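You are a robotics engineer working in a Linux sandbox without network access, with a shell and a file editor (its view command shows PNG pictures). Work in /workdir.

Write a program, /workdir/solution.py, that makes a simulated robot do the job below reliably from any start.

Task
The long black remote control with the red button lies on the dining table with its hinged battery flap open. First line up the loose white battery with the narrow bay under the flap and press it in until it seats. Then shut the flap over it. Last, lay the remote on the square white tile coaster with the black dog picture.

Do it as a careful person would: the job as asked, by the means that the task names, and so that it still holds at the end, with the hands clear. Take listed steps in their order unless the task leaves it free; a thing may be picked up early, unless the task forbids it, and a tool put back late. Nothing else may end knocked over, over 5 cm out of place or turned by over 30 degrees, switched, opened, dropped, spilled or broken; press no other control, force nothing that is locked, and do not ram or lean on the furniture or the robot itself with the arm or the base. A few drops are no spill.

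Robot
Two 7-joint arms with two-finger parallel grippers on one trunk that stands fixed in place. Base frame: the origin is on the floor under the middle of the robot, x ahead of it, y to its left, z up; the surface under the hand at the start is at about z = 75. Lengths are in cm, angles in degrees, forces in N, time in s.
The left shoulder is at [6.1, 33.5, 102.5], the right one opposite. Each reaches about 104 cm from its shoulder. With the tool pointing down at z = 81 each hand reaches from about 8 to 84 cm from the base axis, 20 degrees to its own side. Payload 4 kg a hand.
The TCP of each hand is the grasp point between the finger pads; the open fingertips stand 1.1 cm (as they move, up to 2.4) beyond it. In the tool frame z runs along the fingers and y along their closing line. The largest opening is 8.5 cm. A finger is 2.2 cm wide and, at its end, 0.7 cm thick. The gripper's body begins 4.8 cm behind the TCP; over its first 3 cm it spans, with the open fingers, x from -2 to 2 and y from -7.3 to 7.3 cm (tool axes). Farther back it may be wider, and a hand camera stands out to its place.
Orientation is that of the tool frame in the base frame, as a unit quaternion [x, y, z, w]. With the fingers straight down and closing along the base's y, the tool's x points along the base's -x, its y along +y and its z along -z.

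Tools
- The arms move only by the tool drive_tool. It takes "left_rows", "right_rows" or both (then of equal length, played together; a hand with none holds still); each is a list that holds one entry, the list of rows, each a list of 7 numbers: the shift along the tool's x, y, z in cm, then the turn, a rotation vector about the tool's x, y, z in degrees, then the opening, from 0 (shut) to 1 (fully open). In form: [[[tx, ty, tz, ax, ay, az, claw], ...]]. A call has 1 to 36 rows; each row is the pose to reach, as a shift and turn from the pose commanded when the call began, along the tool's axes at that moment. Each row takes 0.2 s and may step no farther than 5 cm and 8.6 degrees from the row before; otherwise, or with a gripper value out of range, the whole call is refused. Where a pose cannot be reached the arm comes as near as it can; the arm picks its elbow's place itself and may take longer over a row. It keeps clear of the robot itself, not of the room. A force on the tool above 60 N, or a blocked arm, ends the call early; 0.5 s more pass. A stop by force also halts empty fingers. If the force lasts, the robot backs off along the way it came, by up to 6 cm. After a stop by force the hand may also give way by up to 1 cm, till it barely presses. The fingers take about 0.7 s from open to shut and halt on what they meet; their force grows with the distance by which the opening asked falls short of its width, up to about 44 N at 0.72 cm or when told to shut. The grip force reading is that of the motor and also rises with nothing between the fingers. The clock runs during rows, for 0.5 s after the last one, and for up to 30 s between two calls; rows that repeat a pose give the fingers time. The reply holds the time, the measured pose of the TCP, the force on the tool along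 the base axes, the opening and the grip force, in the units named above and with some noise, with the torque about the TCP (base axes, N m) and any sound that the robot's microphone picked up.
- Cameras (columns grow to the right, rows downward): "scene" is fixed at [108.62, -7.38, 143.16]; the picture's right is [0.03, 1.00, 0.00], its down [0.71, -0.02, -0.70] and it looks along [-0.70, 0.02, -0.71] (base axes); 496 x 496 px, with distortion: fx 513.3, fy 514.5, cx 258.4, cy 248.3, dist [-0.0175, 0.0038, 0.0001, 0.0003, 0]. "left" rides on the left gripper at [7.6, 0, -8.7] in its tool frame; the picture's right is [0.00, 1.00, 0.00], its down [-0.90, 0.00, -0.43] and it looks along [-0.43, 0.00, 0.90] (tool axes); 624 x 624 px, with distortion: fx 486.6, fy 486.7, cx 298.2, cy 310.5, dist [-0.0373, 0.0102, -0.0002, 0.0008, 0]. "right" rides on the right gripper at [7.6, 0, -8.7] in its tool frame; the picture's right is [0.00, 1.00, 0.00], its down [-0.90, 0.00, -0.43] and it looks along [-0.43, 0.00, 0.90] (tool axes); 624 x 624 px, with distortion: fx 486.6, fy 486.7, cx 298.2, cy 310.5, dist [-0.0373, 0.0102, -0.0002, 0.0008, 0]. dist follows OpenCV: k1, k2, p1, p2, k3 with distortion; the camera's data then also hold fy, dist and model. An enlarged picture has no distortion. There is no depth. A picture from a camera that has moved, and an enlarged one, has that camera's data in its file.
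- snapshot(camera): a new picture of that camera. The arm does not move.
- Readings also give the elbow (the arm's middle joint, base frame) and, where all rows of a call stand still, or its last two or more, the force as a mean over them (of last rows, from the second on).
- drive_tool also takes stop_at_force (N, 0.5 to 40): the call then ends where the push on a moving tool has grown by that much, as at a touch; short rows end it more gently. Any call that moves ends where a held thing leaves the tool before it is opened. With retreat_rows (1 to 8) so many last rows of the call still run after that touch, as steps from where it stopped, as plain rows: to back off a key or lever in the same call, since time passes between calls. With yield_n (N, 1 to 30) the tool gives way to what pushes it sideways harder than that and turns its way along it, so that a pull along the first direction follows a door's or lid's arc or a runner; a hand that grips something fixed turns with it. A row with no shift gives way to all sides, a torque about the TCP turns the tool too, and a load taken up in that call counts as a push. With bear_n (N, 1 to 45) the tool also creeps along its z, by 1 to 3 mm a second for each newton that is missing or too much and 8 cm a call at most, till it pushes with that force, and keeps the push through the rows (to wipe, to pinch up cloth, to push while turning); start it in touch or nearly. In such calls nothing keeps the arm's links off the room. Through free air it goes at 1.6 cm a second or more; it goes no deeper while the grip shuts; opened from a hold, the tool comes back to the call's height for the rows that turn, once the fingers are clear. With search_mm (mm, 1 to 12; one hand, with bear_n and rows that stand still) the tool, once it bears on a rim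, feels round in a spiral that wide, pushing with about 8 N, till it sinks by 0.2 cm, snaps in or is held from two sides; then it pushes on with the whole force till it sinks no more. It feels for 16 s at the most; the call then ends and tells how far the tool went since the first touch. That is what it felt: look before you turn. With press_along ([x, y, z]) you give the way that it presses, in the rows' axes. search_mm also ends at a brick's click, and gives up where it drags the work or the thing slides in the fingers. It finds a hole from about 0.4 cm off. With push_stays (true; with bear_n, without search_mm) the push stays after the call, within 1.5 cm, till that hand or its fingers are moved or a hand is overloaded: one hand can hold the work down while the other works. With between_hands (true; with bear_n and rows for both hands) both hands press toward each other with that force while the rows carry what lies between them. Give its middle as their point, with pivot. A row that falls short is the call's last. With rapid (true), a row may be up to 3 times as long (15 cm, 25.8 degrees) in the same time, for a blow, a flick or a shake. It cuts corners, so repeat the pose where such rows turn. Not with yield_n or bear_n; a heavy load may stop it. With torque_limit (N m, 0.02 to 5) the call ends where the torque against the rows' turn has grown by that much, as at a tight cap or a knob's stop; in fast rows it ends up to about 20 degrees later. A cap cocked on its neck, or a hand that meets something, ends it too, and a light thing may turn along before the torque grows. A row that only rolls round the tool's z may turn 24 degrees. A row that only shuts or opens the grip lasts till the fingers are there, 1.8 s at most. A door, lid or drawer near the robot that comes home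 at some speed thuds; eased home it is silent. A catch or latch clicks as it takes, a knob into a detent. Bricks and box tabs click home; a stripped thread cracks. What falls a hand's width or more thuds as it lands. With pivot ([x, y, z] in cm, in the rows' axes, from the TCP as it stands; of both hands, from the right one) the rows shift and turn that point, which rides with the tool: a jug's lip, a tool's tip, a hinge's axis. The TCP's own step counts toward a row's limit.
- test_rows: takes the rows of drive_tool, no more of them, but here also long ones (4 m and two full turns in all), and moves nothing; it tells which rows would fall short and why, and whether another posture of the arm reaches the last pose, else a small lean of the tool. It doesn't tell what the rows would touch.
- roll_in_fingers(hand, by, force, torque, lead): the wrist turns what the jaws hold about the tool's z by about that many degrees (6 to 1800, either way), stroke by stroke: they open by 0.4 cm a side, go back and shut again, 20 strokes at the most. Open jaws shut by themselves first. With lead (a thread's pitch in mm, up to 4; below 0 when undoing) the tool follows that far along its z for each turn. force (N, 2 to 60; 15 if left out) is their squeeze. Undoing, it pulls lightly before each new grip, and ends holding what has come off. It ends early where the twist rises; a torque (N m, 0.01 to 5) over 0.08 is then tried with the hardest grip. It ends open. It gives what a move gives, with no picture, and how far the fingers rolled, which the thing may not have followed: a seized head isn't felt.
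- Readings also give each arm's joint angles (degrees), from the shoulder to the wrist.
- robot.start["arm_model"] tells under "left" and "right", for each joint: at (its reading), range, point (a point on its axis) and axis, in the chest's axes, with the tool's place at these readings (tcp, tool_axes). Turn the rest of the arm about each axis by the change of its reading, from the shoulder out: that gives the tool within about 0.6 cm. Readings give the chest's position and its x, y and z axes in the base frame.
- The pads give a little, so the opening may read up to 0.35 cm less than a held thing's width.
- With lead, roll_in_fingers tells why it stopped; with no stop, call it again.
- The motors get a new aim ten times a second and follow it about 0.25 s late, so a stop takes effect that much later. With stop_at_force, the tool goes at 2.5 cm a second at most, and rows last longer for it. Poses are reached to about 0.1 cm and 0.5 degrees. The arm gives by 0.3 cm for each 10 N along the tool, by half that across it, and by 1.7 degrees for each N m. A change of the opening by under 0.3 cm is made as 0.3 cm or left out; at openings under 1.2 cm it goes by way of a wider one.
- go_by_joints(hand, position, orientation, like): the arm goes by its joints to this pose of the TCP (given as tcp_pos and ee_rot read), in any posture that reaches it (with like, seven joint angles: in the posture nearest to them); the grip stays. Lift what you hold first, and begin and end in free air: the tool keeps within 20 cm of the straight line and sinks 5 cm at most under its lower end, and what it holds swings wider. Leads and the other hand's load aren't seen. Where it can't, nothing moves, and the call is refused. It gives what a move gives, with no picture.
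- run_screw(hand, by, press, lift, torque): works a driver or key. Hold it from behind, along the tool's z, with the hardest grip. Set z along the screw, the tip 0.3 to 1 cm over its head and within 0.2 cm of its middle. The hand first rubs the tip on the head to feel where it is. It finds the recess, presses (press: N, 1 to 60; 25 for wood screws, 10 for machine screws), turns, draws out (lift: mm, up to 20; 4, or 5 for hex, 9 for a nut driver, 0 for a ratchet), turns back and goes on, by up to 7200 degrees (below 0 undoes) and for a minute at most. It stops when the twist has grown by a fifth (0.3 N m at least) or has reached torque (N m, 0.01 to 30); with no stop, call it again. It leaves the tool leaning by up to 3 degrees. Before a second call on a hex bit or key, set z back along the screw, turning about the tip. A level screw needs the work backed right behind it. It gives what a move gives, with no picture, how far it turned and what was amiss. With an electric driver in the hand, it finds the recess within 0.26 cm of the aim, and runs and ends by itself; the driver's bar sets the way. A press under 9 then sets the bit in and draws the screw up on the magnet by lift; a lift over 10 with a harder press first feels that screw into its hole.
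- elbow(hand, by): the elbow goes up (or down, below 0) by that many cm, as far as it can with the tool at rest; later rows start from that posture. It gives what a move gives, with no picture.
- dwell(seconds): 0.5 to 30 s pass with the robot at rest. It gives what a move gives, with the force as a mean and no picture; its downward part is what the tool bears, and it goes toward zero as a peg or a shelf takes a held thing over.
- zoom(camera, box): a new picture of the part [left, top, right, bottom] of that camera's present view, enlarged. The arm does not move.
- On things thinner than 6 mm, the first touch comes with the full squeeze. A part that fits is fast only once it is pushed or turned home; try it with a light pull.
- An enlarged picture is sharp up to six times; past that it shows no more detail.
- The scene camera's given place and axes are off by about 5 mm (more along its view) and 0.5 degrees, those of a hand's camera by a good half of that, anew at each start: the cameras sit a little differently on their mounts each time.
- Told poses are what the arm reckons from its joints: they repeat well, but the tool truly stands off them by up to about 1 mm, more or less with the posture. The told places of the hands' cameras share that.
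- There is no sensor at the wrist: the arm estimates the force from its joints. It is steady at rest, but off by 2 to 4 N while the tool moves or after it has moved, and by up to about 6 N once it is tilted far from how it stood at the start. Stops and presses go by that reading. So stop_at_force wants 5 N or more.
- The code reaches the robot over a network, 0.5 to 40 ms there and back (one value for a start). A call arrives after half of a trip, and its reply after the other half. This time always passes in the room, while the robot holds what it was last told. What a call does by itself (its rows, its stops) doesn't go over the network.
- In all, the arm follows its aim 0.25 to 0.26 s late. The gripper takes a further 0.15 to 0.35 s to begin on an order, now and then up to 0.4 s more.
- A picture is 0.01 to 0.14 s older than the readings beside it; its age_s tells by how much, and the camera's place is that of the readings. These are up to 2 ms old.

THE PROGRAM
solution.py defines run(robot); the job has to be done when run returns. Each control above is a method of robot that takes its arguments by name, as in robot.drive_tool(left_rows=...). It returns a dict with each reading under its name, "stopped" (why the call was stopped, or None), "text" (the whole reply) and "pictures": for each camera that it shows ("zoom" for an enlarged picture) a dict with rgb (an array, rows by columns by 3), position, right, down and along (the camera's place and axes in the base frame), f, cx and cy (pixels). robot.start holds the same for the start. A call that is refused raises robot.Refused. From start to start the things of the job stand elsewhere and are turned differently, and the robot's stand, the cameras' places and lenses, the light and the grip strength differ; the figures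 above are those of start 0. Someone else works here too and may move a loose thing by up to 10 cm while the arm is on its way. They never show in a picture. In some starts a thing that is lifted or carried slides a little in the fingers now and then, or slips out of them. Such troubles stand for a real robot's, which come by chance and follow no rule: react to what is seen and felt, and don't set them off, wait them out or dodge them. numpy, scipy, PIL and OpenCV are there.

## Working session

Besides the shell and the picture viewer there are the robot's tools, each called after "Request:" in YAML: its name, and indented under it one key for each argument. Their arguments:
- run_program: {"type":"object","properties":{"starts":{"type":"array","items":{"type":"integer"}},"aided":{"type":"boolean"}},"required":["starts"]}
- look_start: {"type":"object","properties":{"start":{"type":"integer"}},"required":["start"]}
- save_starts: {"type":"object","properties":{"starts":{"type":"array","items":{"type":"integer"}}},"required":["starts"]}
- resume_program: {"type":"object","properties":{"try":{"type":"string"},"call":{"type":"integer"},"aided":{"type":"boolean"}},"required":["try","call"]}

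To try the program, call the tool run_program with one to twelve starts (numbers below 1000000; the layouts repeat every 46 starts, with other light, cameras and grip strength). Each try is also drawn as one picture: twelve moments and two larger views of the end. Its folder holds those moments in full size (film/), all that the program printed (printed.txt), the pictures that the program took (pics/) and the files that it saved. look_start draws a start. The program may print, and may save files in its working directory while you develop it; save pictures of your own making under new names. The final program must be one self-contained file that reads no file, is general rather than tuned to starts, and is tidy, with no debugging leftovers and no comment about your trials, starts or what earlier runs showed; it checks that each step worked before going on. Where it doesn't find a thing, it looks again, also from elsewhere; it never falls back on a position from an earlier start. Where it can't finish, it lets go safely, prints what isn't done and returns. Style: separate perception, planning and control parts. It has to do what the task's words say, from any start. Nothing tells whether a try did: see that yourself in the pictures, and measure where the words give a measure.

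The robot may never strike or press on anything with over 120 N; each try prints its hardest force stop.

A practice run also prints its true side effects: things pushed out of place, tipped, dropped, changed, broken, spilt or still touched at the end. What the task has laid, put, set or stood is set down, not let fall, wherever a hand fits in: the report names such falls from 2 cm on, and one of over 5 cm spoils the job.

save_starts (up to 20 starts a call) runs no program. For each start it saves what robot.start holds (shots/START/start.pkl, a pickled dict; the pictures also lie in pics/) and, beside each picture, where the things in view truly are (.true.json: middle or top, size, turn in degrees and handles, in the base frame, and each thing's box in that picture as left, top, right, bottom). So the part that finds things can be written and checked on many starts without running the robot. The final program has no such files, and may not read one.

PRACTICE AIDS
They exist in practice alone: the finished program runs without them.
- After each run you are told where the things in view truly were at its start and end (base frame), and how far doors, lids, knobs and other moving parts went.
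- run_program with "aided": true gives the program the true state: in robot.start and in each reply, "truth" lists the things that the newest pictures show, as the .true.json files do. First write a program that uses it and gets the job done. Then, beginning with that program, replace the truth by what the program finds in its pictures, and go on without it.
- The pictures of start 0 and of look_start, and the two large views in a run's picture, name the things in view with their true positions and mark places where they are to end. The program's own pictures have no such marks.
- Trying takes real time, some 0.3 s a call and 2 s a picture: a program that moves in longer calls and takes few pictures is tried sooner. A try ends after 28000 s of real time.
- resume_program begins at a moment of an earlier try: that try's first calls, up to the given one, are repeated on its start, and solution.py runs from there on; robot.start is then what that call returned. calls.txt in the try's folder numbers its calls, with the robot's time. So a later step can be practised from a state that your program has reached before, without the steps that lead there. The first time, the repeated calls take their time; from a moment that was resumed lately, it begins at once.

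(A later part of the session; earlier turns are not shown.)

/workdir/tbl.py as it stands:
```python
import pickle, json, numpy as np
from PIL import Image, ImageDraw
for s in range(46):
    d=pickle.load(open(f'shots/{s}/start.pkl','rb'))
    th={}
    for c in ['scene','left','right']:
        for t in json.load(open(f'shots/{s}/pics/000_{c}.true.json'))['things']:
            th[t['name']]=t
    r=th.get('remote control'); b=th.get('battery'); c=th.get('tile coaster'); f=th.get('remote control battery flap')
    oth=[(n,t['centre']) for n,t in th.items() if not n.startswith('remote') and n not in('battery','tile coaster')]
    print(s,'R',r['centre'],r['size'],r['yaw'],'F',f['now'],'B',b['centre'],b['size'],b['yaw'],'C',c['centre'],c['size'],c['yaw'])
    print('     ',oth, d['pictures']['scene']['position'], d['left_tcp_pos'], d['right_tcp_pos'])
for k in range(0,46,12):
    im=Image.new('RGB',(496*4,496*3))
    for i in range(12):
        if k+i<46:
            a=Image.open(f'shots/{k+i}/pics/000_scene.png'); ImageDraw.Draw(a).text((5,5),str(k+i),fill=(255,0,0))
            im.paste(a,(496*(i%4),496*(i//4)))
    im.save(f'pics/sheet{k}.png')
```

```bash
cd /workdir && cat src/d_act.py; cat dev/hook.py
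```

```text
# ======================================================================================
# Control
# ======================================================================================

TRAVEL_Z = TABLE_Z + CLUTTER_TOP + 5.0
TRAVEL, CARRY, CREEP = (4.0, 6.5), (1.2, 4.0), (0.15, 1.0)      # cm and degrees per row
MOST_ROUNDS = 16


class Hand:
    """One arm with its gripper and camera."""

    def __init__(self, robot, name):
        self.robot, self.name, self.arm = robot, name, Arm(robot.start, name)
        self.reading = robot.start
        self.aim = self.pose             # the commanded pose; it differs from the measured one after a push
        self.opening = self.gap
        self.sounds = ""
        self.mount = camera_mount(View(robot.start["pictures"][name], self.pose, self.gap))

    @property
    def pose(self):
        pose = frame(self.reading[self.name + "_tcp_pos"])
        pose[:3, :3] = Rotation.from_quat(self.reading[self.name + "_ee_rot"]).as_matrix()
        return pose

    @property
    def gap(self):
        return self.reading[self.name + "_finger_gap"]

    @property
    def roll(self):
        """The present roll, counted the way round that the last joint is wound."""
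        joint = self.arm.roll_sign * self.reading[self.name + "_joint angles"][6]
        return joint + wrap(self.arm.roll(self.pose) - joint)

    @property
    def tip_height(self):
        """Height of the lowest point of the fingertips over the table."""
        return carry(self.pose, np.vstack(pad_shape(self.gap)))[:, 2].min() - TABLE_Z

    @property
    def holding(self):
        return self.opening == 0 and self.gap > 0.6

    def rows(self, poses):
        rows, before, here = [], np.zeros(3), inverse(self.aim)
        for pose in poses:
            step = here @ pose
            short = Rotation.from_matrix(step[:3, :3]).as_rotvec(degrees=True)
            long = short * (1 - 360 / max(np.linalg.norm(short), 1e-9)) if short.any() else short
            before = min(short, long, key=lambda option: np.linalg.norm(option - before))
            rows.append([float(value) for value in (*step[:3, 3], *before, self.opening / FULL_GAP)])
        return {self.name + "_rows": [rows]}

    def drive(self, poses, **options):
        """One call through these poses. False if it was stopped."""
        self.reading = self.robot.drive_tool(**self.rows(poses), **options)
        self.sounds += str(self.reading.get("heard") or "")
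        ran_through = not self.reading["stopped"] and not any("out of reach" in key for key in self.reading)
        self.aim = poses[-1] if ran_through and np.linalg.norm(poses[-1][:3, 3] - self.pose[:3, 3]) > 0.35 else self.pose
        return not self.reading["stopped"]

    def follow(self, waypoints, pace, **options):
        """Go through the waypoints and settle. False if the move was stopped."""
        poses = self.arm.path([self.pose, *waypoints], *pace, roll=self.roll)
        poses = [self.arm.within_reach(pose) if pace == TRAVEL else pose for pose in poses]
        return all(self.drive(part + part[-1:] * 2, **options)
                   for part in (poses[k:k + 22] for k in range(0, len(poses), 22)))

    def move(self, *waypoints, pace=CARRY, **options):
        if not self.follow(waypoints, pace, **options):
            raise Trouble(f"the {self.name} hand was stopped on its way")
        if np.linalg.norm(self.pose[:3, 3] - waypoints[-1][:3, 3]) > 1.5 or turned_by(self.pose, waypoints[-1]) > 6:
            raise Trouble(f"the {self.name} hand did not get to its place")

    def way_to(self, goal):
        """Waypoints to a pose over the top of everything, unless it is close by."""
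        if np.linalg.norm(self.pose[:3, 3] - goal[:3, 3]) < 3 and turned_by(self.pose, goal) < 15:
            return [goal]
        return [self.arm.within_reach(shifted(pose, max(0.0, TRAVEL_Z - pose[2, 3]) * Z)) for pose in (self.pose, goal)] + [goal]

    def travel(self, goal, opening=FULL_GAP):
        way = self.way_to(self.arm.within_reach(goal))
        if self.pose[2, 3] < TRAVEL_Z - 1 and len(way) > 1:
            self.move(way.pop(0), pace=TRAVEL)
        self.opening = opening
        self.move(*way, pace=TRAVEL)

    def park(self):
        waiting = lookouts(self.name)[1]
        if np.linalg.norm(self.pose[:3, 3] - waiting[:3, 3]) > 2:
            self.travel(waiting)

    def can_follow(self, waypoints):
        """Ask the arm whether it gets through the waypoints without falling short."""
        way = [self.pose, *self.way_to(self.arm.within_reach(backed(waypoints[0], APPROACH))), *waypoints]
        poses = next(poses for poses in (self.arm.path(way, 60.0, angle, self.roll) for angle in (20, 35, 60, 90)) if len(poses) <= 36)
        try:
            return not any("fall short" in key for key in self.robot.test_rows(**self.rows(poses)))
        except self.robot.Refused:
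            return True

    def set_opening(self, opening):
        self.opening = opening
        self.drive([self.pose] * 2)

    def touch_down(self, depth, force):
        """Creep straight down by at most depth. True if something stopped the hand."""
        return not self.follow([shifted(self.pose, -depth * Z)], CREEP, stop_at_force=force)

    def press_down(self, forces, sound):
        """Press straight down, harder each time, until the sound is heard. True if it was."""
        for force in forces:
            if sound not in self.sounds:
                self.drive([shifted(self.pose, -depth * Z) for depth in np.linspace(0, 1.0 + 0.1 * force, 25)[1:]],
                           stop_at_force=force)
        return sound in self.sounds

    def release(self, opening):
        """Open the fingers and draw them back gently."""
        self.set_opening(opening)
        self.follow([backed(self.pose, 3.0)], (0.5, 2.0))
        self.follow([self.arm.within_reach(backed(self.pose, APPROACH - 3.0))], CARRY)

    def look(self, around=None, radius=None):
        """A view from this hand's camera; enlarged to this radius round a place, if one is given."""
        picture = self.robot.snapshot(camera=self.name)["pictures"][self.name]
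        if self.mount is None and self.gap > FULL_GAP - 0.1:
            self.mount = camera_mount(View(picture, self.pose, self.gap))
        view = View(picture, self.pose, self.gap, self.mount)
        if around is None:
            return view
        half = min(radius * view.scale(around), min(view.rgb.shape[:2]) / 2 - 1)
        centre = np.clip(view.project(around), half, np.array(view.rgb.shape[1::-1]) - 1 - half)
        zoomed = self.robot.zoom(camera=self.name, box=[int(edge) for edge in (*(centre - half), *(centre + half))])
        return View(zoomed["pictures"]["zoom"], self.pose, self.gap, self.mount)


def lookouts(name):
    """Poses from which a hand looks at the table: ahead, from the side (where it also waits), and spare ones."""
    side = 1 if name == "left" else -1
    return [pointing((55, side * 18, 115), 0, 38), pointing((54, side * 38, 104), side * 130, -22),
            pointing((66, side * 8, 108), side * -20, 20), pointing((58, side * 32, 110), side * 15, 15)]


class Job:
    """Looks, takes the next step that the scene calls for, checks it, and looks again."""

    def __init__(self, robot):
        self.robot = robot
        self.hands = {name: Hand(robot, name) for name in HANDS}
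        self.failures = Counter()
        self.scene = self.plan = None
        self.oriented = None             # the battery as last seen with its plus end known
        self.in_bay = self.seated = self.latched = False

    # ---- looking ----

    def scene_view(self):
        return View(self.robot.snapshot(camera="scene")["pictures"]["scene"])

    def look_round(self, stops):
        views = []
        for hand in sorted(self.hands.values(), key=lambda hand: hand.pose[2, 3]):
            for stop in stops:
                hand.travel(lookouts(hand.name)[stop])
                views.append(hand.look())
        return views + [self.scene_view()]

    def survey(self, thorough):
        views = self.look_round((0, 2, 3, 1) if thorough else (0, 1))
        self.scene = read_scene(views, not self.in_bay, self.scene)

    # ---- shared moves ----

    def choose(self, plans):
        """The first of the plans that its arm can follow, or None."""
        for plan in itertools.islice(plans, 12):
            if self.hands[plan.arm.name].can_follow(plan.route):
                return plan
        return None

    def begin(self, plan, pose, opening):
        """Clear the other hand away and bring the plan's hand to a pose."""
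        self.plan = plan
        for hand in self.hands.values():
            if hand.name != plan.arm.name:
                hand.park()
        hand = self.hands[plan.arm.name]
        hand.travel(pose, opening)
        return hand

    def shut_on(self, hand, grip, name):
        hand.set_opening(0.0)
        if abs(hand.gap - grip.width) > 0.45:
            hand.release(grip.opening)
            raise Trouble(f"the grip on the {name} missed")

    def take_remote(self, plan):
        remote, grip = self.scene.remote, plan.grip
        hand = self.begin(plan, backed(remote.pose @ grip.hold, APPROACH), grip.opening)
        remote = refind_remote(hand.look(), remote)
        hand.move(backed(remote.pose @ grip.hold, 4.0))
        remote = refind_remote(hand.look(), remote)
        hand.move(backed(remote.pose @ grip.hold, 3.0), remote.pose @ grip.hold, pace=(0.4, 2.0), stop_at_force=8)
        self.shut_on(hand, grip, "remote control")
        return hand

    def take_battery(self, plan):
        battery, grip = self.scene.battery, plan.grip
        hand = self.begin(plan, backed(battery.pose @ grip.hold, APPROACH), grip.opening)
        battery = refind_battery(hand.look(), battery)
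        hand.move(backed(battery.pose @ grip.hold, 2.5))
        view = hand.look()
        battery = refind_battery(view, battery)
        if grip in UPRIGHT_GRIPS and abs(wrap(with_polarity(view, battery).yaw - battery.yaw)) > 90:
            self.oriented = None
            raise Trouble("the battery lies the other way round")
        hand.move(backed(battery.pose @ grip.hold, 1.8), battery.pose @ grip.hold, pace=(0.3, 2.0), stop_at_force=8)
        if hand.touch_down(1.0, 6) and abs(hand.tip_height) < 0.5:
            battery = replace(battery, base=hand.tip_height)
        hand.move(battery.pose @ grip.hold)
        self.shut_on(hand, grip, "battery")
        return hand

    def convey(self, hand, waypoints, **options):
        """Carry what the hand holds through the waypoints."""
        arrived = hand.follow(waypoints, CARRY, **options)
        if not hand.holding:
            raise Trouble("the thing slipped out of the fingers")
        if not arrived:
            raise Trouble("the hand was stopped while carrying")

    def set_down(self, hand, opening):
        hand.touch_down(TRAVEL_Z - TABLE_Z, 9)
        hand.release(opening)

    def let_go(self):
        """Put down whatever a hand still holds, and draw low hands back."""
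        for hand in self.hands.values():
            if hand.holding:
                self.set_down(hand, min(hand.gap + 1.4, FULL_GAP))
            elif hand.tip_height < 5.0:
                hand.follow([backed(hand.pose, 6.0)], (0.5, 2.0), stop_at_force=15)

    # ---- the steps ----

    def move_remote(self, plan):
        print(f"Moving the remote control with the {plan.arm.name} hand.")
        hand = self.take_remote(plan)
        self.convey(hand, plan.route[1:-1], **({} if plan.grip.lift else {"stop_at_force": 15}))
        if plan.grip.lift:
            hand.touch_down(plan.route[-2][2, 3] - plan.route[-1][2, 3] + 1.5, 9)
        hand.release(plan.grip.opening)

    def move_battery(self, plan):
        print(f"Moving the battery with the {plan.arm.name} hand.")
        hand = self.take_battery(plan)
        self.convey(hand, plan.route[1:-1])
        self.set_down(hand, plan.grip.opening)

    def orient_battery(self, planner):
        """Find out which end of the battery is plus, unless it lies as it did when that was seen."""
        battery, known = self.scene.battery, self.oriented
        if known and apart(known, battery) < 1.0 and abs(sind(known.yaw - battery.yaw)) < 0.2:
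            self.scene = replace(self.scene, battery=known)
            return
        plan = self.choose(planner.battery_looks())
        if plan is None:
            raise Trouble("no hand gets over the battery")
        hand = self.begin(plan, plan.route[0], plan.grip.opening)
        view = hand.look(battery.pose[:3, 3], 5.0)
        self.oriented = with_polarity(view, refind_battery(view, battery))
        self.scene = replace(self.scene, battery=self.oriented)
        hand.park()

    def line_up(self, hand, remote, grasp, offset):
        """Look at the held battery and the bay, and bring the battery to this offset from its seat."""
        view = hand.look()
        grasp, fit = battery_in_hand(view, grasp)
        if fit.match < 0.45 or abs(grasp[0, 3]) > 1.3 or abs(grasp[2, 0]) > sind(12):
            raise Trouble("the battery sits badly in the fingers")
        remote = refind_remote(view, remote, view.cover(placed(BATTERY_SHAPE, view.tool @ grasp), 0.2))
        self.convey(hand, [remote.pose @ shifted(BATTERY_IN_BAY, offset) @ inverse(grasp)], stop_at_force=8)
        return remote, grasp

    def enter_bay(self, hand, grasp):
        """Lower the held battery until it stands between the contacts."""
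        remote, grasp = self.line_up(hand, self.scene.remote, grasp, (0.0, -0.3, 2.0))
        for aside in (0.0, 0.25, -0.25, 0.5, -0.5):
            remote, grasp = self.line_up(hand, remote, grasp, (aside, 0.0, 1.5))
            hand.touch_down(1.6, 6)
            if hand.holding and carry(inverse(remote.pose) @ hand.pose, grasp[:3, 3])[2] < SEAT[2] + 0.9:
                return
            self.convey(hand, [shifted(hand.pose, 0.8 * Z)])
        raise Trouble("the battery does not enter the bay")

    def insert_battery(self, plan):
        print(f"Putting the battery into the bay with the {plan.arm.name} hand.")
        hand = self.take_battery(plan)
        self.convey(hand, plan.route[1:-1])
        hand.sounds = ""
        try:
            self.enter_bay(hand, inverse(plan.grip.hold))
        except Trouble:
            if hand.holding:
                self.convey(hand, plan.route[-2:0:-1], stop_at_force=12)
            raise
        self.seated, self.in_bay = hand.press_down((16,), "snap"), True
        hand.release(2.0)

    def close_bay(self, plan):
        """Check the battery, press it home if it has not snapped in, then shut the flap."""
        remote, heading = self.scene.remote, plan.goal
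        hand = self.begin(plan, remote.pose @ battery_push(10.0, heading), 0.0)
        view = hand.look()
        remote = refind_remote(view, remote)
        if remote.flap > 90 and not battery_in_bay(view, remote):
            self.in_bay = self.seated = False
            raise Trouble("the battery is not in the bay")
        if not self.seated:
            print("Pressing the battery home.")
            hand.sounds = ""
            hand.move(remote.pose @ battery_push(3.2, heading), stop_at_force=8)
            hand.touch_down(1.8, 6)
            self.seated = hand.press_down((18, 30, 40), "snap") or hand.tip_height < SEAT[2] + BATTERY_RADIUS + 0.2
            hand.move(remote.pose @ battery_push(10.0, heading))
            if not self.seated:
                raise Trouble("the battery does not seat")
            remote = refind_remote(hand.look(), remote)
        print(f"Shutting the flap with the {plan.arm.name} hand.")
        hand.sounds = ""
        start = remote.pose @ (behind_flap(heading) if remote.flap > 70 else flap_push(remote.flap + 25, heading))
        hand.move(shifted(start, (hand.pose[2, 3] - start[2, 3]) * Z))
        arc = [remote.pose @ flap_push(angle, heading) for angle in range(120, 5, -8) if angle < remote.flap + 20]
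        hand.move(start, *arc, pace=(0.5, 2.0), stop_at_force=15)
        hand.touch_down(1.2, 6)
        self.latched = hand.press_down((18, 30, 40), "click") or hand.tip_height < HINGE[2] + 0.15
        hand.move(shifted(hand.pose, 6 * Z))
        if not self.latched:
            raise Trouble("the flap does not latch")

    def lay_remote(self, plan):
        print(f"Laying the remote control on the coaster with the {plan.arm.name} hand.")
        hand = self.take_remote(plan)
        self.convey(hand, plan.route[1:-1])
        hand.touch_down(plan.route[-2][2, 3] - plan.route[-1][2, 3] + 2.0, 9)
        hand.release(plan.grip.opening)

    # ---- the order of the steps ----

    def planner(self):
        return Planner([hand.arm for hand in self.hands.values()], self.scene, self.failures)

    def choices(self):
        """(step, plans) in the order in which they are to be tried."""
        if not self.in_bay:
            self.orient_battery(self.planner())
        planner = self.planner()
        if not self.in_bay:
            if planner.presses():
                yield self.insert_battery, planner.insertions()
            if planner.grasps(self.scene.battery, UPRIGHT_GRIPS, {"battery", "remote"}):
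                yield self.move_remote, planner.remote_moves(to_insert=True, to_shut=True)
            yield self.move_battery, planner.battery_moves()
        elif not self.latched:
            yield self.close_bay, planner.presses()
        else:
            yield self.lay_remote, planner.layings()
        yield self.move_remote, planner.remote_moves(to_insert=False, to_shut=not self.latched)

    def take_next_step(self):
        for step, plans in self.choices():
            plan = self.choose(plans)
            if plan:
                return step(plan)
        raise Trouble("no way to go on is in sight")

    def left_to_do(self):
        done = {"seat the battery": self.seated, "shut the flap": self.latched,
                "lay the remote control on the coaster": self.latched and self.scene.on_coaster}
        return [step for step in done if not done[step]]

    def run(self):
        thorough = False
        for _ in range(MOST_ROUNDS):
            self.plan = None
            try:
                self.survey(thorough)
                self.latched &= self.scene.remote.flap < 25
                if not self.left_to_do():
                    print("Done: the battery is seated, the flap is shut and the remote control lies on the coaster.")
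                    return
                self.take_next_step()
                thorough = False
            except (Trouble, self.robot.Refused) as trouble:
                print(f"Trouble: {trouble}.")
                self.let_go()
                if self.plan:
                    self.failures[self.plan.arm.name, self.plan.grip.name] += 0.25
                elif thorough:
                    break
                thorough = self.plan is None
        print("Not done:", "; ".join(self.left_to_do()))


def run(robot):
    Job(robot).run()


# ---------------- development hooks (not part of the final program) ----------------
import pickle as _pk, time as _tm
_N = [0]; _T = {}
def _truth(o):
    t = o.get("truth")
    if t:
        for x in (t["things"] if isinstance(t, dict) else t): _T[x["name"]] = x
def _brief():
    return {k[-6:]: (t["centre"], t.get("yaw"), t.get("tilt")) if "now" not in t else t["now"] for k, t in _T.items() if k in ("battery", "remote control", "remote control battery flap", "tile coaster")}
_log = open("log.txt", "w")
def _say(*a): print(*a, file=_log, flush=True)
_vinit = View.__init__
def _v(self, picture, tool=None, gap=None, mount=None):
    _vinit(self, picture, tool, gap, mount); _N[0] += 1; self.n = _N[0]
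    _pk.dump((picture, tool, gap, mount), open(f"v{self.n:03d}.pkl", "wb"))
View.__init__ = _v
_look = Hand.look
def _l(self, *a):
    v = _look(self, *a); _say("  look", v.n, self.name, _brief(), carry(inverse(self.pose), _LAST[0]["pictures"][self.name]["position"]).round(2)); return v
Hand.look = _l
_drive = Hand.drive
def _d(self, poses, **o):
    r = _drive(self, poses, **o); q = self.reading; h = self.name
    _say(f"  t={q['t']} {h[0]} n={len(poses)} { {k: v for k, v in o.items() if k != 'press_along'} } p={q[h+'_tcp_pos']} err={(self.pose[:3,3]-poses[-1][:3,3]).round(2)} {turned_by(self.pose, poses[-1]):.1f} F={q[h+'_ft_force']} gap={self.gap} g={q[h+'_gripper_force']} tip={self.tip_height:.2f} j={[round(x) for x in q[h+'_joint angles']]}",
         [k[:90] + (": " + str(q[k])[:150]) for k in q if not k.startswith(("left_", "right_", "chest")) and "allow" not in k and k not in ("t", "text", "stopped", "truth", "pictures")] or "")
    return r
Hand.drive = _d
def _wrap(name, fmt):
    f = globals()[name]
    def g(*a, **k):
        r = f(*a, **k); _say("   ", name, fmt(a, r)); return r
    globals()[name] = g
def _th(t): return t and type(t).__name__[0] + str([round(float(v), 2) for v in t.__dict__.values()])
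_wrap("read_scene", lambda a, r: f"{_th(r.remote)} {_th(r.battery)} {_th(r.coaster)} views {[v.n for v in a[0]]}")
_wrap("nub_contrast", lambda a, r: round(r, 3))
_wrap("battery_in_hand", lambda a, r: f"{r[0][:3,3].round(2)} pitch {np.degrees(np.arcsin(r[0][2,0])):.1f} m{r[1].match:.2f} s{r[1].seen:.2f}")
_ft = fit_thing
def _close(name):
    f = globals()[name]
    def g(*a, **k):
        def spy(*b, **kk):
            t, fit = _ft(*b, **kk); _say("   ", name, a[0].n, _th(t), f"m{fit.match:.2f} s{fit.seen:.2f}"); return t, fit
        globals()["fit_thing"] = spy
        try: return f(*a, **k)
        finally: globals()["fit_thing"] = _ft
    globals()[name] = g
for _n in ("refind_remote", "refind_battery", "battery_in_bay"): _close(_n)
_cf = Hand.can_follow
def _c(self, w):
    r = _cf(self, w)
    if not r: _say("   refused plan", self.name, [p[:3, 3].round(1).tolist() for p in w], [round(float(self.arm.roll(p))) for p in w])
    return r
Hand.can_follow = _c
_begin = Job.begin
def _b(self, plan, *a):
    _say("PLAN", plan.arm.name, plan.grip.name, _th(plan.goal) if hasattr(plan.goal, "x") else plan.goal, [p[:3, 3].round(1).tolist() for p in plan.route]); return _begin(self, plan, *a)
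Job.begin = _b
_pr = print
def print(*a, **k):
    _pr(*a, **k)
    if "file" not in k: _pr("##", *a, file=_log, flush=True)

_LAST = [None]
class _Spy:
    def __init__(s, r): s._r = r
    def __getattr__(s, k): return getattr(s._r, k)
    def test_rows(s, **k):
        o = s._r.test_rows(**k)
        if any("fall short" in x for x in o): _say("   test_rows", len(list(k.values())[0][0]), o["text"][:420].replace("\n", " | "))
        return o
    def snapshot(s, **k):
        o = s._r.snapshot(**k); _T.clear(); _truth(o); _LAST[0] = o; return o
_run = run
def run(robot):
    t = _tm.process_time()
    try: _run(_Spy(robot))
    finally: _say("cpu", round(_tm.process_time() - t))
```

```bash
cd /workdir && ls runs | tail -30; cat dev/lg.py; cat dev/util.py; cat runs/016_start8/printed.txt; python3 dev/lg.py runs/016_start8 | cut -c1-260 | head -70
```

```text
010_start21
011_start13
011_start14
011_start26
011_start8
012_start11
012_start12
012_start17
012_start2
012_start22
012_start25
012_start27
012_start29
012_start3
012_start5
012_start8
012_start9
013_start9
014_start9
015_start0
015_start2
015_start26
016_start12
016_start13
016_start26
016_start29
016_start3
016_start37
016_start41
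016_start8
import sys,re
# compact log viewer: python3 dev/lg.py run_dir [t0 t1]
f=sys.argv[1]; t0=float(sys.argv[2]) if len(sys.argv)>2 else 0; t1=float(sys.argv[3]) if len(sys.argv)>3 else 1e9
t=0; last=None
for l in open(f+'/log.txt'):
    l=l.rstrip()
    m=re.match(r'\s+t=([\d.]+)',l)
    if m:
        t=float(m.group(1))
        tip=float(re.search(r'tip=(-?[\d.]+)',l).group(1))
        if tip>12 and "['" not in l and '["' not in l: continue
        l=re.sub(r' j=\[[^\]]*\]','',l); l=re.sub(r' g=[\d.]+','',l); l=l.replace("{} ",'').replace("'stop_at_force': ",'sf').replace('the force on the tool changed by as much as was asked; the command','FORCE')
        l=re.sub(r'FORCE.*?True"','FORCE"',l); l=re.sub(r'err=\[([^\]]*)\]',lambda m:'e=%.2f'%sum(float(x)**2 for x in m.group(1).split())**.5,l)
        l=l[:200]
    elif l.startswith('  look'):
        tr=re.sub(r' \[[^\[]*\]$','',l[l.index('{'):]) if '{' in l else ''
        tr=re.sub(r"[' ()]",'',tr)
        if tr==last or tr=='{}': continue
        last=tr; l=' '.join(l.split()[:3])+' '+tr
    if t0<=t<=t1: print(l[:230])
import sys; sys.path.insert(0,'dev')
from sol import *
import pickle, json, time, glob
from PIL import Image
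def draw(im,view,shape,col=(0,255,0),k=1):
    for part in shape:
        h=cv2.convexHull(np.clip((view.project(part)+0.5)*k-0.5,-1e4,1e4).astype('f4'))
        cv2.polylines(im,[np.round(h*8).astype('i4')],True,col,1,cv2.LINE_AA,3)
def gam(a,g=0.6): return (255*(a/255.)**g).astype('u1').copy()
def tool_of(d,h):
    T=np.eye(4); T[:3,:3]=Rotation.from_quat(d[h+'_ee_rot']).as_matrix(); T[:3,3]=d[h+'_tcp_pos']; return T
def tool_p(p):
    T=np.eye(4); T[:3,:3]=p['R']; T[:3,3]=p['tcp']; return T
def start(s): return pickle.load(open(f'shots/{s%46}/start.pkl','rb'))
def true_things(s):
    th={}
    for c in ['scene','left','right']:
        for t in json.load(open(f'shots/{s%46}/pics/000_{c}.true.json'))['things']: th[t['name']]=t
    r,b,c=th['remote control'],th['battery'],th['tile coaster']
    return Remote(*r['centre'][:2],r['yaw'],118.),Battery(*b['centre'][:2],b['yaw']),Coaster(*c['centre'][:2],c['yaw'])
def start_mount(s,h):
    d=start(s); return camera_mount(View(d['pictures'][h],tool_of(d,h),d[h+'_finger_gap']))
def start_views(s):
    d=start(s)
    return [View(d['pictures'][h],tool_of(d,h),8.5,start_mount(s,h)) for h in HANDS]+[View(d['pictures']['scene'])]
def survey_views(s):
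    out=[]
    for h in HANDS:
        p=pickle.load(open(f'runs/012_start{s}/survey_{h}.pkl','rb'))
        out.append(View(p,tool_p(p),p['gap'],camera_mount(View(p,tool_p(p),p['gap']))))
    return out+[View(pickle.load(open(f'runs/012_start{s}/survey_scene.pkl','rb')))]
SS=[2,3,5,8,9,11,12,17,22,25,27,29]
def vload(run,n):
    p,t,g,m=pickle.load(open(f'runs/{run}/v{n:03d}.pkl','rb')); return View(p,t,g,m)
def sheet(ims,cols,out,size=None):
    if size: ims=[cv2.resize(i,(size,size),interpolation=cv2.INTER_AREA) for i in ims]
    while len(ims)%cols: ims.append(np.zeros_like(ims[0]))
    Image.fromarray(np.vstack([np.hstack(ims[k:k+cols]) for k in range(0,len(ims),cols)])).save(out)
Moving the remote control with the left hand.
Trouble: row 1 steps farther than a row can; nothing moved.
Trouble: the left hand did not get to its place.
Not done: seat the battery; shut the flap; lay the remote control on the coaster
look 3 right {ontrol:[93.8,-7.9,76.0],-103.0,0,yflap:118.0,oaster:[64.4,-18.2,75.4],54.0,0,attery:[68.1,15.0,75.7],180.0,0}
    read_scene R[94.26, -8.2, 257.62, 117.78, 0.0] B[68.14, 14.75, -0.02, 0.0] C[64.63, -18.45, 53.23] views [3, 4, 5, 6, 7]
PLAN left ('look', 0, 8, 0, 0) None [[68.5, 14.8, 86.0]]
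  t=42.8 l n=5 p=[68.53, 14.76, 85.96] e=0.04 0.3 F=[3.0, -0.4, 1.5] gap=8.52 tip=9.84
    refind_battery 9 B[68.11, 14.88, -0.01, 0.0] m0.97 s1.00
    nub_contrast 0.085
## Moving the remote control with the left hand.
PLAN left ('body', -2.3, 90, 54) R[59.0, 3.0, 195.0, 117.78, 0.0] [[90.8, -7.4, 77.2], [90.8, -7.4, 79.7], [74.4, -0.5, 79.7], [58.1, 6.4, 79.7], [58.1, 6.4, 77.2]]
  t=58.1 l n=10 p=[83.63, -5.89, 82.42] e=0.05 0.2 F=[0.9, -0.2, 2.9] gap=8.52 tip=6.05
    refind_remote 10 R[93.73, -8.03, 257.34, 117.1, 0.0] m0.94 s1.00
  t=59.9 l n=6 p=[87.1, -6.47, 79.56] e=0.09 0.3 F=[-1.6, -0.8, 3.2] gap=8.52 tip=3.19
    refind_remote 11 R[93.71, -7.97, 257.33, 117.62, 0.0] m0.95 s1.00
  t=63.1 l n=13 {sf8} p=[90.22, -7.21, 77.11] e=0.05 0.4 F=[-1.7, -1.1, 3.3] gap=8.52 tip=0.73
  t=64.9 l n=2 p=[90.21, -7.22, 77.12] e=0.02 0.0 F=[-2.0, -1.7, 3.9] gap=7.2 tip=0.46
  t=70.3 l n=24 p=[69.99, 1.25, 79.61] e=0.14 0.2 F=[1.3, 0.7, 1.2] gap=7.2 tip=2.97
  t=73.4 l n=13 p=[58.13, 6.51, 79.65] e=0.08 0.4 F=[-0.3, -0.5, 2.3] gap=7.2 tip=3.01
  t=78.2 l n=24 {sf9} p=[58.19, 6.47, 77.1] e=0.71 0.2 F=[-1.4, 2.4, 5.7] gap=7.2 tip=0.46 ["stopped in row 21 (left hand): FORCEed pose now lies on the row's line, as far along as the tool got"]
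  t=79.5 l n=2 p=[58.19, 6.47, 77.09] e=0.01 0.3 F=[-1.1, 2.4, 5.1] gap=8.52 tip=0.73
  t=81.9 l n=9 p=[57.57, 8.84, 78.78] e=0.07 0.0 F=[1.2, 1.0, 2.4] gap=8.52 tip=2.42
  t=83.8 l n=7 p=[56.22, 13.52, 82.37] e=0.11 0.3 F=[0.3, 0.4, 3.4] gap=8.52 tip=6.00
look 12 left {ontrol:[59.2,3.0,76.0],-164.0,0,yflap:119.3,oaster:[64.4,-18.2,75.4],54.0,0,attery:[68.1,15.0,75.7],180.0,0}
  t=93.5 l n=24 p=[54.6, 24.11, 111.6] e=13.86 87.0 F=[0.8, -1.1, 2.5] gap=8.52 tip=35.33 ['left hand out of reach, approached as far as the arm can: row 9 (row 9: joint 6, 7 at its end (1 is at the s
## Trouble: row 1 steps farther than a row can; nothing moved.
  t=120.6 l n=23 p=[57.06, 33.48, 108.51] e=7.08 90.9 F=[3.0, 0.9, 3.7] gap=8.52 tip=32.34 ['left hand out of reach, approached as far as the arm can: row 6 (row 6: joint 6, 7 at its end (1 is at the 
## Trouble: the left hand did not get to its place.
## Not done: seat the battery; shut the flap; lay the remote control on the coaster
cpu 7
```

```bash
cd /workdir && python3 tbl.py | cut -c1-200
```

```text
0 R [63.8, -4.0, 76.0] [7.2, 17.5, 2.0] 32.0 F 118.0 B [68.1, 15.0, 75.7] [4.9, 1.4, 1.4] -180.0 C [58.0, -29.5, 75.4] [10.0, 10.0, 0.8] -166.0
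      [('candle lid', [90.0, -25.0, 85.2]), ('jar candle', [90.0, -25.0, 80.0])] [108.62  -7.38 143.16] [44.46, 11.7, 105.67] [56.05, -26.1, 95.51]
1 R [83.0, 5.9, 76.0] [7.2, 17.5, 2.0] 62.0 F 118.0 B [68.1, 25.0, 75.7] [4.9, 1.4, 1.4] 180.0 C [59.2, 0.5, 75.4] [10.0, 10.0, 0.8] -178.0
      [('candle lid', [90.0, -15.0, 85.2]), ('jar candle', [90.0, -15.0, 80.0])] [112.48  46.59 135.92] [48.01, 25.47, 100.25] [52.35, -14.51, 100.21]
2 R [85.6, 8.0, 76.0] [7.2, 17.5, 2.0] -72.0 F 118.0 B [68.1, 25.0, 75.7] [4.9, 1.4, 1.4] 180.0 C [57.8, 3.2, 75.4] [10.0, 10.0, 0.8] 127.0
      [] [114.05  54.36 182.75] [48.66, 24.17, 104.26] [44.23, -12.46, 104.3]
3 R [91.6, -1.7, 76.0] [7.2, 17.5, 2.0] -150.0 F 118.0 B [73.1, 20.0, 75.7] [4.9, 1.4, 1.4] 180.0 C [60.5, -34.4, 75.4] [10.0, 10.0, 0.8] 86.0
      [] [113.07 -42.93 155.07] [50.62, 19.73, 100.49] [47.92, -25.69, 103.16]
4 R [76.7, -9.3, 76.0] [7.2, 17.5, 2.0] -35.0 F 118.0 B [68.1, 15.0, 75.7] [4.9, 1.4, 1.4] -180.0 C [59.7, -18.3, 75.4] [10.0, 10.0, 0.8] 110.0
      [('front charger bay', [88.8, 16.7, 78.6]), ('back charger bay', [88.8, 12.5, 78.6]), ('battery charger', [88.0, 14.2, 76.5])] [ 94.31  41.87 139.14] [50.62, 19.81, 99.56] [48.62, -24.33, 101.84
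5 R [86.3, -4.2, 76.0] [7.2, 17.5, 2.0] 141.0 F 118.0 B [68.1, 20.0, 75.7] [4.9, 1.4, 1.4] -180.0 C [59.3, -4.2, 75.4] [10.0, 10.0, 0.8] -156.0
      [('front charger bay', [88.8, 21.7, 78.6]), ('back charger bay', [88.8, 17.5, 78.6]), ('battery charger', [88.0, 19.2, 76.5]), ('candle lid', [90.0, -20.0, 85.2])] [106.29 -42.23 144.41] [50.26,
6 R [66.2, 7.9, 76.0] [7.2, 17.5, 2.0] -91.0 F 118.0 B [68.1, 20.0, 75.7] [4.9, 1.4, 1.4] 180.0 C [66.8, -8.6, 75.4] [10.0, 10.0, 0.8] 133.0
      [('candle lid', [90.0, -20.0, 85.2]), ('jar candle', [90.0, -20.0, 80.0])] [ 94.53  22.75 146.68] [48.91, 23.64, 101.09] [53.14, -11.42, 99.98]
7 R [71.9, -0.8, 76.0] [7.2, 17.5, 2.0] 27.0 F 118.0 B [68.1, 15.0, 75.7] [4.9, 1.4, 1.4] 180.0 C [56.8, -28.9, 75.4] [10.0, 10.0, 0.8] 18.0
      [('candle lid', [90.0, -25.0, 85.2]), ('back charger bay', [88.8, 12.5, 78.6]), ('front charger bay', [88.8, 16.7, 78.6]), ('battery charger', [88.0, 14.2, 76.5]), ('jar candle', [90.0, -25.0, 8
8 R [93.8, -7.9, 76.0] [7.2, 17.5, 2.0] -103.0 F 118.0 B [68.1, 15.0, 75.7] [4.9, 1.4, 1.4] 180.0 C [64.4, -18.2, 75.4] [10.0, 10.0, 0.8] 54.0
      [('candle lid', [90.0, -25.0, 85.2])] [123.67  28.59 144.19] [50.21, 20.85, 104.95] [49.67, -22.12, 102.23]
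9 R [59.0, -3.5, 76.0] [7.2, 17.5, 2.0] 146.0 F 118.0 B [68.1, 20.0, 75.7] [4.9, 1.4, 1.4] 180.0 C [56.1, -37.4, 75.4] [10.0, 10.0, 0.8] 30.0
      [('candle lid', [90.0, -20.0, 85.2]), ('jar candle', [90.0, -20.0, 80.0])] [104.66 -56.41 134.28] [43.6, 14.56, 104.91] [56.36, -27.35, 97.06]
10 R [83.0, 5.3, 76.0] [7.2, 17.5, 2.0] -92.0 F 118.0 B [68.1, 20.0, 75.7] [4.9, 1.4, 1.4] -180.0 C [56.3, -39.0, 75.4] [10.0, 10.0, 0.8] -89.0
      [('back charger bay', [88.8, 17.5, 78.6]), ('front charger bay', [88.8, 21.7, 78.6])] [ 99.81  45.12 143.31] [51.09, 18.42, 102.45] [43.67, -14.44, 105.1]
11 R [81.7, 0.7, 76.0] [7.2, 17.5, 2.0] -84.0 F 118.0 B [68.1, 20.0, 75.7] [4.9, 1.4, 1.4] 180.0 C [59.7, -29.5, 75.4] [10.0, 10.0, 0.8] 94.0
      [('candle lid', [90.0, -20.0, 85.2]), ('back charger bay', [88.8, 17.5, 78.6]), ('front charger bay', [88.8, 21.7, 78.6]), ('battery charger', [88.0, 19.2, 76.5]), ('jar candle', [90.0, -20.0, 8
12 R [57.0, 14.0, 76.0] [7.2, 17.5, 2.0] 40.0 F 118.0 B [68.1, 25.0, 75.7] [4.9, 1.4, 1.4] 180.0 C [56.6, -5.3, 75.4] [10.0, 10.0, 0.8] -151.0
      [('candle lid', [90.0, -15.0, 85.2]), ('jar candle', [90.0, -15.0, 80.0]), ('candle snuffer', [90.8, 41.0, 76.6])] [101.66  34.72 140.08] [52.5, 40.69, 101.27] [52.29, -15.0, 102.06]
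13 R [91.8, -1.3, 76.0] [7.2, 17.5, 2.0] 43.0 F 118.0 B [68.1, 20.0, 75.7] [4.9, 1.4, 1.4] 180.0 C [60.0, -28.1, 75.4] [10.0, 10.0, 0.8] 21.0
      [('front charger bay', [88.8, 21.7, 78.6]), ('back charger bay', [88.8, 17.5, 78.6]), ('battery charger', [88.0, 19.2, 76.5])] [108.8   37.48 149.98] [50.52, 20.09, 98.29] [46.56, -28.04, 103.95
14 R [88.4, 0.0, 76.0] [7.2, 17.5, 2.0] -84.0 F 118.0 B [68.1, 20.0, 75.7] [4.9, 1.4, 1.4] 180.0 C [56.8, -1.3, 75.4] [10.0, 10.0, 0.8] -19.0
      [('front charger bay', [88.8, 21.7, 78.6]), ('back charger bay', [88.8, 17.5, 78.6]), ('battery charger', [88.0, 19.2, 76.5]), ('arc lighter', [93.3, 30.0, 75.7]), ('candle snuffer', [90.8, 36.0
15 R [63.1, -2.7, 76.0] [7.2, 17.5, 2.0] -128.0 F 118.0 B [68.1, 15.0, 75.7] [4.9, 1.4, 1.4] -180.0 C [59.6, -23.2, 75.4] [10.0, 10.0, 0.8] 123.0
      [] [ 94.32  34.38 137.48] [51.11, 18.49, 104.48] [48.03, -25.46, 101.27]
16 R [70.6, -2.4, 76.0] [7.2, 17.5, 2.0] 167.0 F 118.0 B [68.1, 20.0, 75.7] [4.9, 1.4, 1.4] 180.0 C [56.9, -34.8, 75.4] [10.0, 10.0, 0.8] 25.0
      [('candle lid', [90.0, -20.0, 85.2]), ('jar candle', [90.0, -20.0, 80.0])] [113.28 -47.1  130.68] [49.33, 22.77, 105.76] [57.46, -25.19, 95.89]
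17 R [88.2, -4.9, 76.0] [7.2, 17.5, 2.0] -39.0 F 118.0 B [68.1, 15.0, 75.7] [4.9, 1.4, 1.4] 180.0 C [60.1, -3.0, 75.4] [10.0, 10.0, 0.8] 175.0
      [('front charger bay', [88.8, 16.7, 78.6]), ('candle snuffer', [90.8, 31.0, 76.6]), ('arc lighter', [93.3, 25.0, 75.7]), ('battery charger', [88.0, 14.2, 76.5]), ('back charger bay', [88.8, 12.5
18 R [79.2, 0.9, 76.0] [7.2, 17.5, 2.0] 100.0 F 118.0 B [68.1, 20.0, 75.7] [4.9, 1.4, 1.4] 180.0 C [59.1, -11.3, 75.4] [10.0, 10.0, 0.8] 4.0
      [('candle lid', [90.0, -20.0, 85.2]), ('back charger bay', [88.8, 17.5, 78.6]), ('front charger bay', [88.8, 21.7, 78.6]), ('jar candle', [90.0, -20.0, 80.0]), ('battery charger', [88.0, 19.2, 7
19 R [70.5, 5.5, 76.0] [7.2, 17.5, 2.0] -77.0 F 118.0 B [73.1, 15.0, 75.7] [4.9, 1.4, 1.4] -180.0 C [70.4, -11.9, 75.4] [10.0, 10.0, 0.8] -162.0
      [] [138.8   43.89 148.15] [48.72, 24.09, 101.38] [50.99, -18.87, 99.63]
20 R [81.8, 5.9, 76.0] [7.2, 17.5, 2.0] -108.0 F 118.0 B [73.1, 20.0, 75.7] [4.9, 1.4, 1.4] 180.0 C [62.0, -23.3, 75.4] [10.0, 10.0, 0.8] 149.0
      [] [128.59 -20.24 135.74] [48.36, 24.8, 106.27] [52.62, -13.47, 102.24]
21 R [62.8, 6.0, 76.0] [7.2, 17.5, 2.0] -2.0 F 118.0 B [73.1, 25.0, 75.7] [4.9, 1.4, 1.4] 180.0 C [60.6, -12.4, 75.4] [10.0, 10.0, 0.8] 63.0
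      [] [110.77  31.09 134.24] [52.45, 30.41, 95.63] [44.59, -11.33, 105.63]
22 R [66.8, 8.1, 76.0] [7.2, 17.5, 2.0] -95.0 F 118.0 B [68.1, 15.0, 75.7] [4.9, 1.4, 1.4] 180.0 C [56.3, -43.1, 75.4] [10.0, 10.0, 0.8] 121.0
      [('front charger bay', [88.8, 16.7, 78.6]), ('back charger bay', [88.8, 12.5, 78.6]), ('battery charger', [88.0, 14.2, 76.5])] [102.22 -65.32 139.68] [51.75, 16.53, 98.94] [48.09, -25.4, 104.86]
23 R [70.2, 9.0, 76.0] [7.2, 17.5, 2.0] -70.0 F 118.0 B [73.1, 20.0, 75.7] [4.9, 1.4, 1.4] -180.0 C [60.2, -14.9, 75.4] [10.0, 10.0, 0.8] -12.0
      [] [ 81.23  58.41 135.45] [47.92, 25.61, 103.98] [50.8, -19.26, 97.7]
24 R [81.0, -3.9, 76.0] [7.2, 17.5, 2.0] -107.0 F 118.0 B [73.1, 20.0, 75.7] [4.9, 1.4, 1.4] -180.0 C [61.4, -33.9, 75.4] [10.0, 10.0, 0.8] -39.0
      [] [112.14 -26.45 153.96] [52.04, 15.7, 97.15] [49.49, -22.51, 99.73]
25 R [70.5, -0.9, 76.0] [7.2, 17.5, 2.0] -125.0 F 118.0 B [73.1, 15.0, 75.7] [4.9, 1.4, 1.4] -180.0 C [60.3, -43.3, 75.4] [10.0, 10.0, 0.8] -4.0
      [] [ 91.49 -52.86 155.74] [52.51, 13.82, 100.88] [48.43, -24.65, 101.07]
26 R [89.7, -2.3, 76.0] [7.2, 17.5, 2.0] -8.0 F 118.0 B [68.1, 20.0, 75.7] [4.9, 1.4, 1.4] 180.0 C [59.4, -31.5, 75.4] [10.0, 10.0, 0.8] -88.0
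      [('back charger bay', [88.8, 17.5, 78.6]), ('front charger bay', [88.8, 21.7, 78.6]), ('battery charger', [88.0, 19.2, 76.5]), ('candle lid', [90.0, -20.0, 85.2])] [ 84.54  75.07 173.43] [51.32,
27 R [77.2, 1.4, 76.0] [7.2, 17.5, 2.0] 7.0 F 118.0 B [73.1, 15.0, 75.7] [4.9, 1.4, 1.4] -180.0 C [64.7, -1.7, 75.4] [10.0, 10.0, 0.8] -168.0
      [] [ 89.9  -49.57 133.85] [50.42, 20.19, 105.25] [43.49, -14.89, 106.08]
28 R [83.7, 3.0, 76.0] [7.2, 17.5, 2.0] -25.0 F 118.0 B [73.1, 20.0, 75.7] [4.9, 1.4, 1.4] 180.0 C [62.5, 2.4, 75.4] [10.0, 10.0, 0.8] 89.0
      [('front charger bay', [93.8, 21.7, 78.6]), ('battery charger', [93.0, 19.2, 76.5])] [ 88.76  57.49 142.44] [54.58, 30.84, 96.43] [52.3, -14.63, 101.02]
29 R [69.0, -9.8, 76.0] [7.2, 17.5, 2.0] 55.0 F 118.0 B [73.1, 15.0, 75.7] [4.9, 1.4, 1.4] 180.0 C [64.2, -33.9, 75.4] [10.0, 10.0, 0.8] -157.0
      [] [  9.24 -57.51 129.86] [52.35, 14.62, 103.62] [50.95, -35.43, 104.44]
30 R [70.6, 2.4, 76.0] [7.2, 17.5, 2.0] 93.0 F 118.0 B [73.1, 20.0, 75.7] [4.9, 1.4, 1.4] 180.0 C [60.2, -15.7, 75.4] [10.0, 10.0, 0.8] 74.0
      [] [ 86.38  52.42 134.7 ] [49.65, 22.07, 105.56] [50.34, -20.47, 103.48]
31 R [76.0, 2.0, 76.0] [7.2, 17.5, 2.0] 39.0 F 118.0 B [73.1, 15.0, 75.7] [4.9, 1.4, 1.4] 180.0 C [73.8, -18.1, 75.4] [10.0, 10.0, 0.8] -37.0
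      [] [104.85  65.07 168.7 ] [50.56, 19.98, 102.61] [49.41, -22.6, 106.34]
32 R [79.4, -4.9, 76.0] [7.2, 17.5, 2.0] 29.0 F 118.0 B [73.1, 25.0, 75.7] [4.9, 1.4, 1.4] -180.0 C [62.3, -25.4, 75.4] [10.0, 10.0, 0.8] -70.0
      [('candle lid', [95.0, -15.0, 85.2])] [108.96  47.15 131.37] [52.09, 15.63, 101.81] [54.94, -30.17, 95.36]
33 R [84.2, 0.2, 76.0] [7.2, 17.5, 2.0] -95.0 F 118.0 B [68.1, 20.0, 75.7] [4.9, 1.4, 1.4] -180.0 C [61.1, -12.1, 75.4] [10.0, 10.0, 0.8] 179.0
      [('front charger bay', [88.8, 21.7, 78.6]), ('battery charger', [88.0, 19.2, 76.5]), ('back charger bay', [88.8, 17.5, 78.6]), ('arc lighter', [93.3, 30.0, 75.7]), ('candle snuffer', [90.8, 36.0
34 R [89.6, -6.7, 76.0] [7.2, 17.5, 2.0] 70.0 F 118.0 B [68.1, 20.0, 75.7] [4.9, 1.4, 1.4] 180.0 C [56.6, -21.7, 75.4] [10.0, 10.0, 0.8] -43.0
      [('back charger bay', [88.8, 17.5, 78.6]), ('battery charger', [88.0, 19.2, 76.5]), ('front charger bay', [88.8, 21.7, 78.6])] [127.53  25.21 138.64] [52.81, 12.96, 97.73] [48.49, -24.6, 104.05]
35 R [70.5, -10.9, 76.0] [7.2, 17.5, 2.0] -175.0 F 118.0 B [68.1, 20.0, 75.7] [4.9, 1.4, 1.4] 180.0 C [56.3, -31.2, 75.4] [10.0, 10.0, 0.8] -99.0
      [('back charger bay', [88.8, 17.5, 78.6]), ('front charger bay', [88.8, 21.7, 78.6]), ('battery charger', [88.0, 19.2, 76.5]), ('candle lid', [90.0, -20.0, 85.2])] [106.25  55.85 170.27] [52.41,
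36 R [81.1, -3.1, 76.0] [7.2, 17.5, 2.0] -36.0 F 118.0 B [68.1, 20.0, 75.7] [4.9, 1.4, 1.4] 180.0 C [57.7, -21.5, 75.4] [10.0, 10.0, 0.8] -29.0
      [] [107.26  -4.48 154.79] [49.44, 22.62, 105.04] [46.84, -27.59, 104.02]
37 R [91.7, -9.8, 76.0] [7.2, 17.5, 2.0] 52.0 F 118.0 B [68.1, 15.0, 75.7] [4.9, 1.4, 1.4] 180.0 C [63.0, -12.5, 75.4] [10.0, 10.0, 0.8] 107.0
      [] [ 81.1  -56.57 152.41] [44.58, 11.17, 106.23] [46.73, -27.77, 104.85]
38 R [63.1, 12.6, 76.0] [7.2, 17.5, 2.0] -65.0 F 118.0 B [68.1, 25.0, 75.7] [4.9, 1.4, 1.4] -180.0 C [59.4, -16.9, 75.4] [10.0, 10.0, 0.8] -152.0
      [('candle lid', [90.0, -15.0, 85.2]), ('front charger bay', [88.8, 26.7, 78.6]), ('jar candle', [90.0, -15.0, 80.0]), ('battery charger', [88.0, 24.2, 76.5]), ('back charger bay', [88.8, 22.5, 7
39 R [55.5, 1.9, 76.0] [7.2, 17.5, 2.0] -154.0 F 118.0 B [68.1, 15.0, 75.7] [4.9, 1.4, 1.4] -180.0 C [56.6, -30.2, 75.4] [10.0, 10.0, 0.8] 28.0
      [('candle lid', [90.0, -25.0, 85.2]), ('front charger bay', [88.8, 16.7, 78.6]), ('back charger bay', [88.8, 12.5, 78.6]), ('battery charger', [88.0, 14.2, 76.5]), ('jar candle', [90.0, -25.0, 8
40 R [86.2, -7.0, 76.0] [7.2, 17.5, 2.0] 99.0 F 118.0 B [68.1, 20.0, 75.7] [4.9, 1.4, 1.4] 180.0 C [61.5, -13.5, 75.4] [10.0, 10.0, 0.8] -51.0
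      [('back charger bay', [88.8, 17.5, 78.6]), ('front charger bay', [88.8, 21.7, 78.6]), ('battery charger', [88.0, 19.2, 76.5])] [102.45  48.92 139.43] [50.89, 19.01, 101.92] [48.28, -25.05, 102.5
41 R [86.6, -0.5, 76.0] [7.2, 17.5, 2.0] 0.0 F 118.0 B [68.1, 15.0, 75.7] [4.9, 1.4, 1.4] -180.0 C [57.1, -3.0, 75.4] [10.0, 10.0, 0.8] -20.0
      [('candle lid', [90.0, -25.0, 85.2]), ('jar candle', [90.0, -25.0, 80.0]), ('front charger bay', [88.8, 16.7, 78.6])] [120.59  32.83 129.21] [50.01, 21.25, 100.75] [52.56, -26.23, 97.02]
42 R [79.8, 0.8, 76.0] [7.2, 17.5, 2.0] 133.0 F 118.0 B [73.1, 20.0, 75.7] [4.9, 1.4, 1.4] 180.0 C [61.9, -11.3, 75.4] [10.0, 10.0, 0.8] 22.0
      [] [120.25  34.5  133.37] [46.46, 28.33, 105.06] [52.23, -14.94, 96.07]
43 R [82.5, 1.3, 76.0] [7.2, 17.5, 2.0] -47.0 F 118.0 B [68.1, 25.0, 75.7] [4.9, 1.4, 1.4] 180.0 C [56.1, -22.7, 75.4] [10.0, 10.0, 0.8] -136.0
      [('candle lid', [90.0, -15.0, 85.2])] [121.54  27.17 138.44] [49.73, 21.86, 105.05] [49.73, -21.96, 98.04]
44 R [76.1, 4.9, 76.0] [7.2, 17.5, 2.0] 117.0 F 118.0 B [68.1, 20.0, 75.7] [4.9, 1.4, 1.4] 180.0 C [59.4, -22.4, 75.4] [10.0, 10.0, 0.8] -180.0
      [('candle lid', [90.0, -20.0, 85.2]), ('front charger bay', [88.8, 21.7, 78.6]), ('back charger bay', [88.8, 17.5, 78.6]), ('battery charger', [88.0, 19.2, 76.5]), ('jar candle', [90.0, -20.0, 8
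45 R [62.1, -8.9, 76.0] [7.2, 17.5, 2.0] 116.0 F 118.0 B [68.1, 20.0, 75.7] [4.9, 1.4, 1.4] 180.0 C [58.1, -33.4, 75.4] [10.0, 10.0, 0.8] 49.0
      [('candle lid', [90.0, -20.0, 85.2]), ('back charger bay', [88.8, 17.5, 78.6]), ('front charger bay', [88.8, 21.7, 78.6]), ('battery charger', [88.0, 19.2, 76.5])] [101.86  29.39 142.51] [51.46,
```

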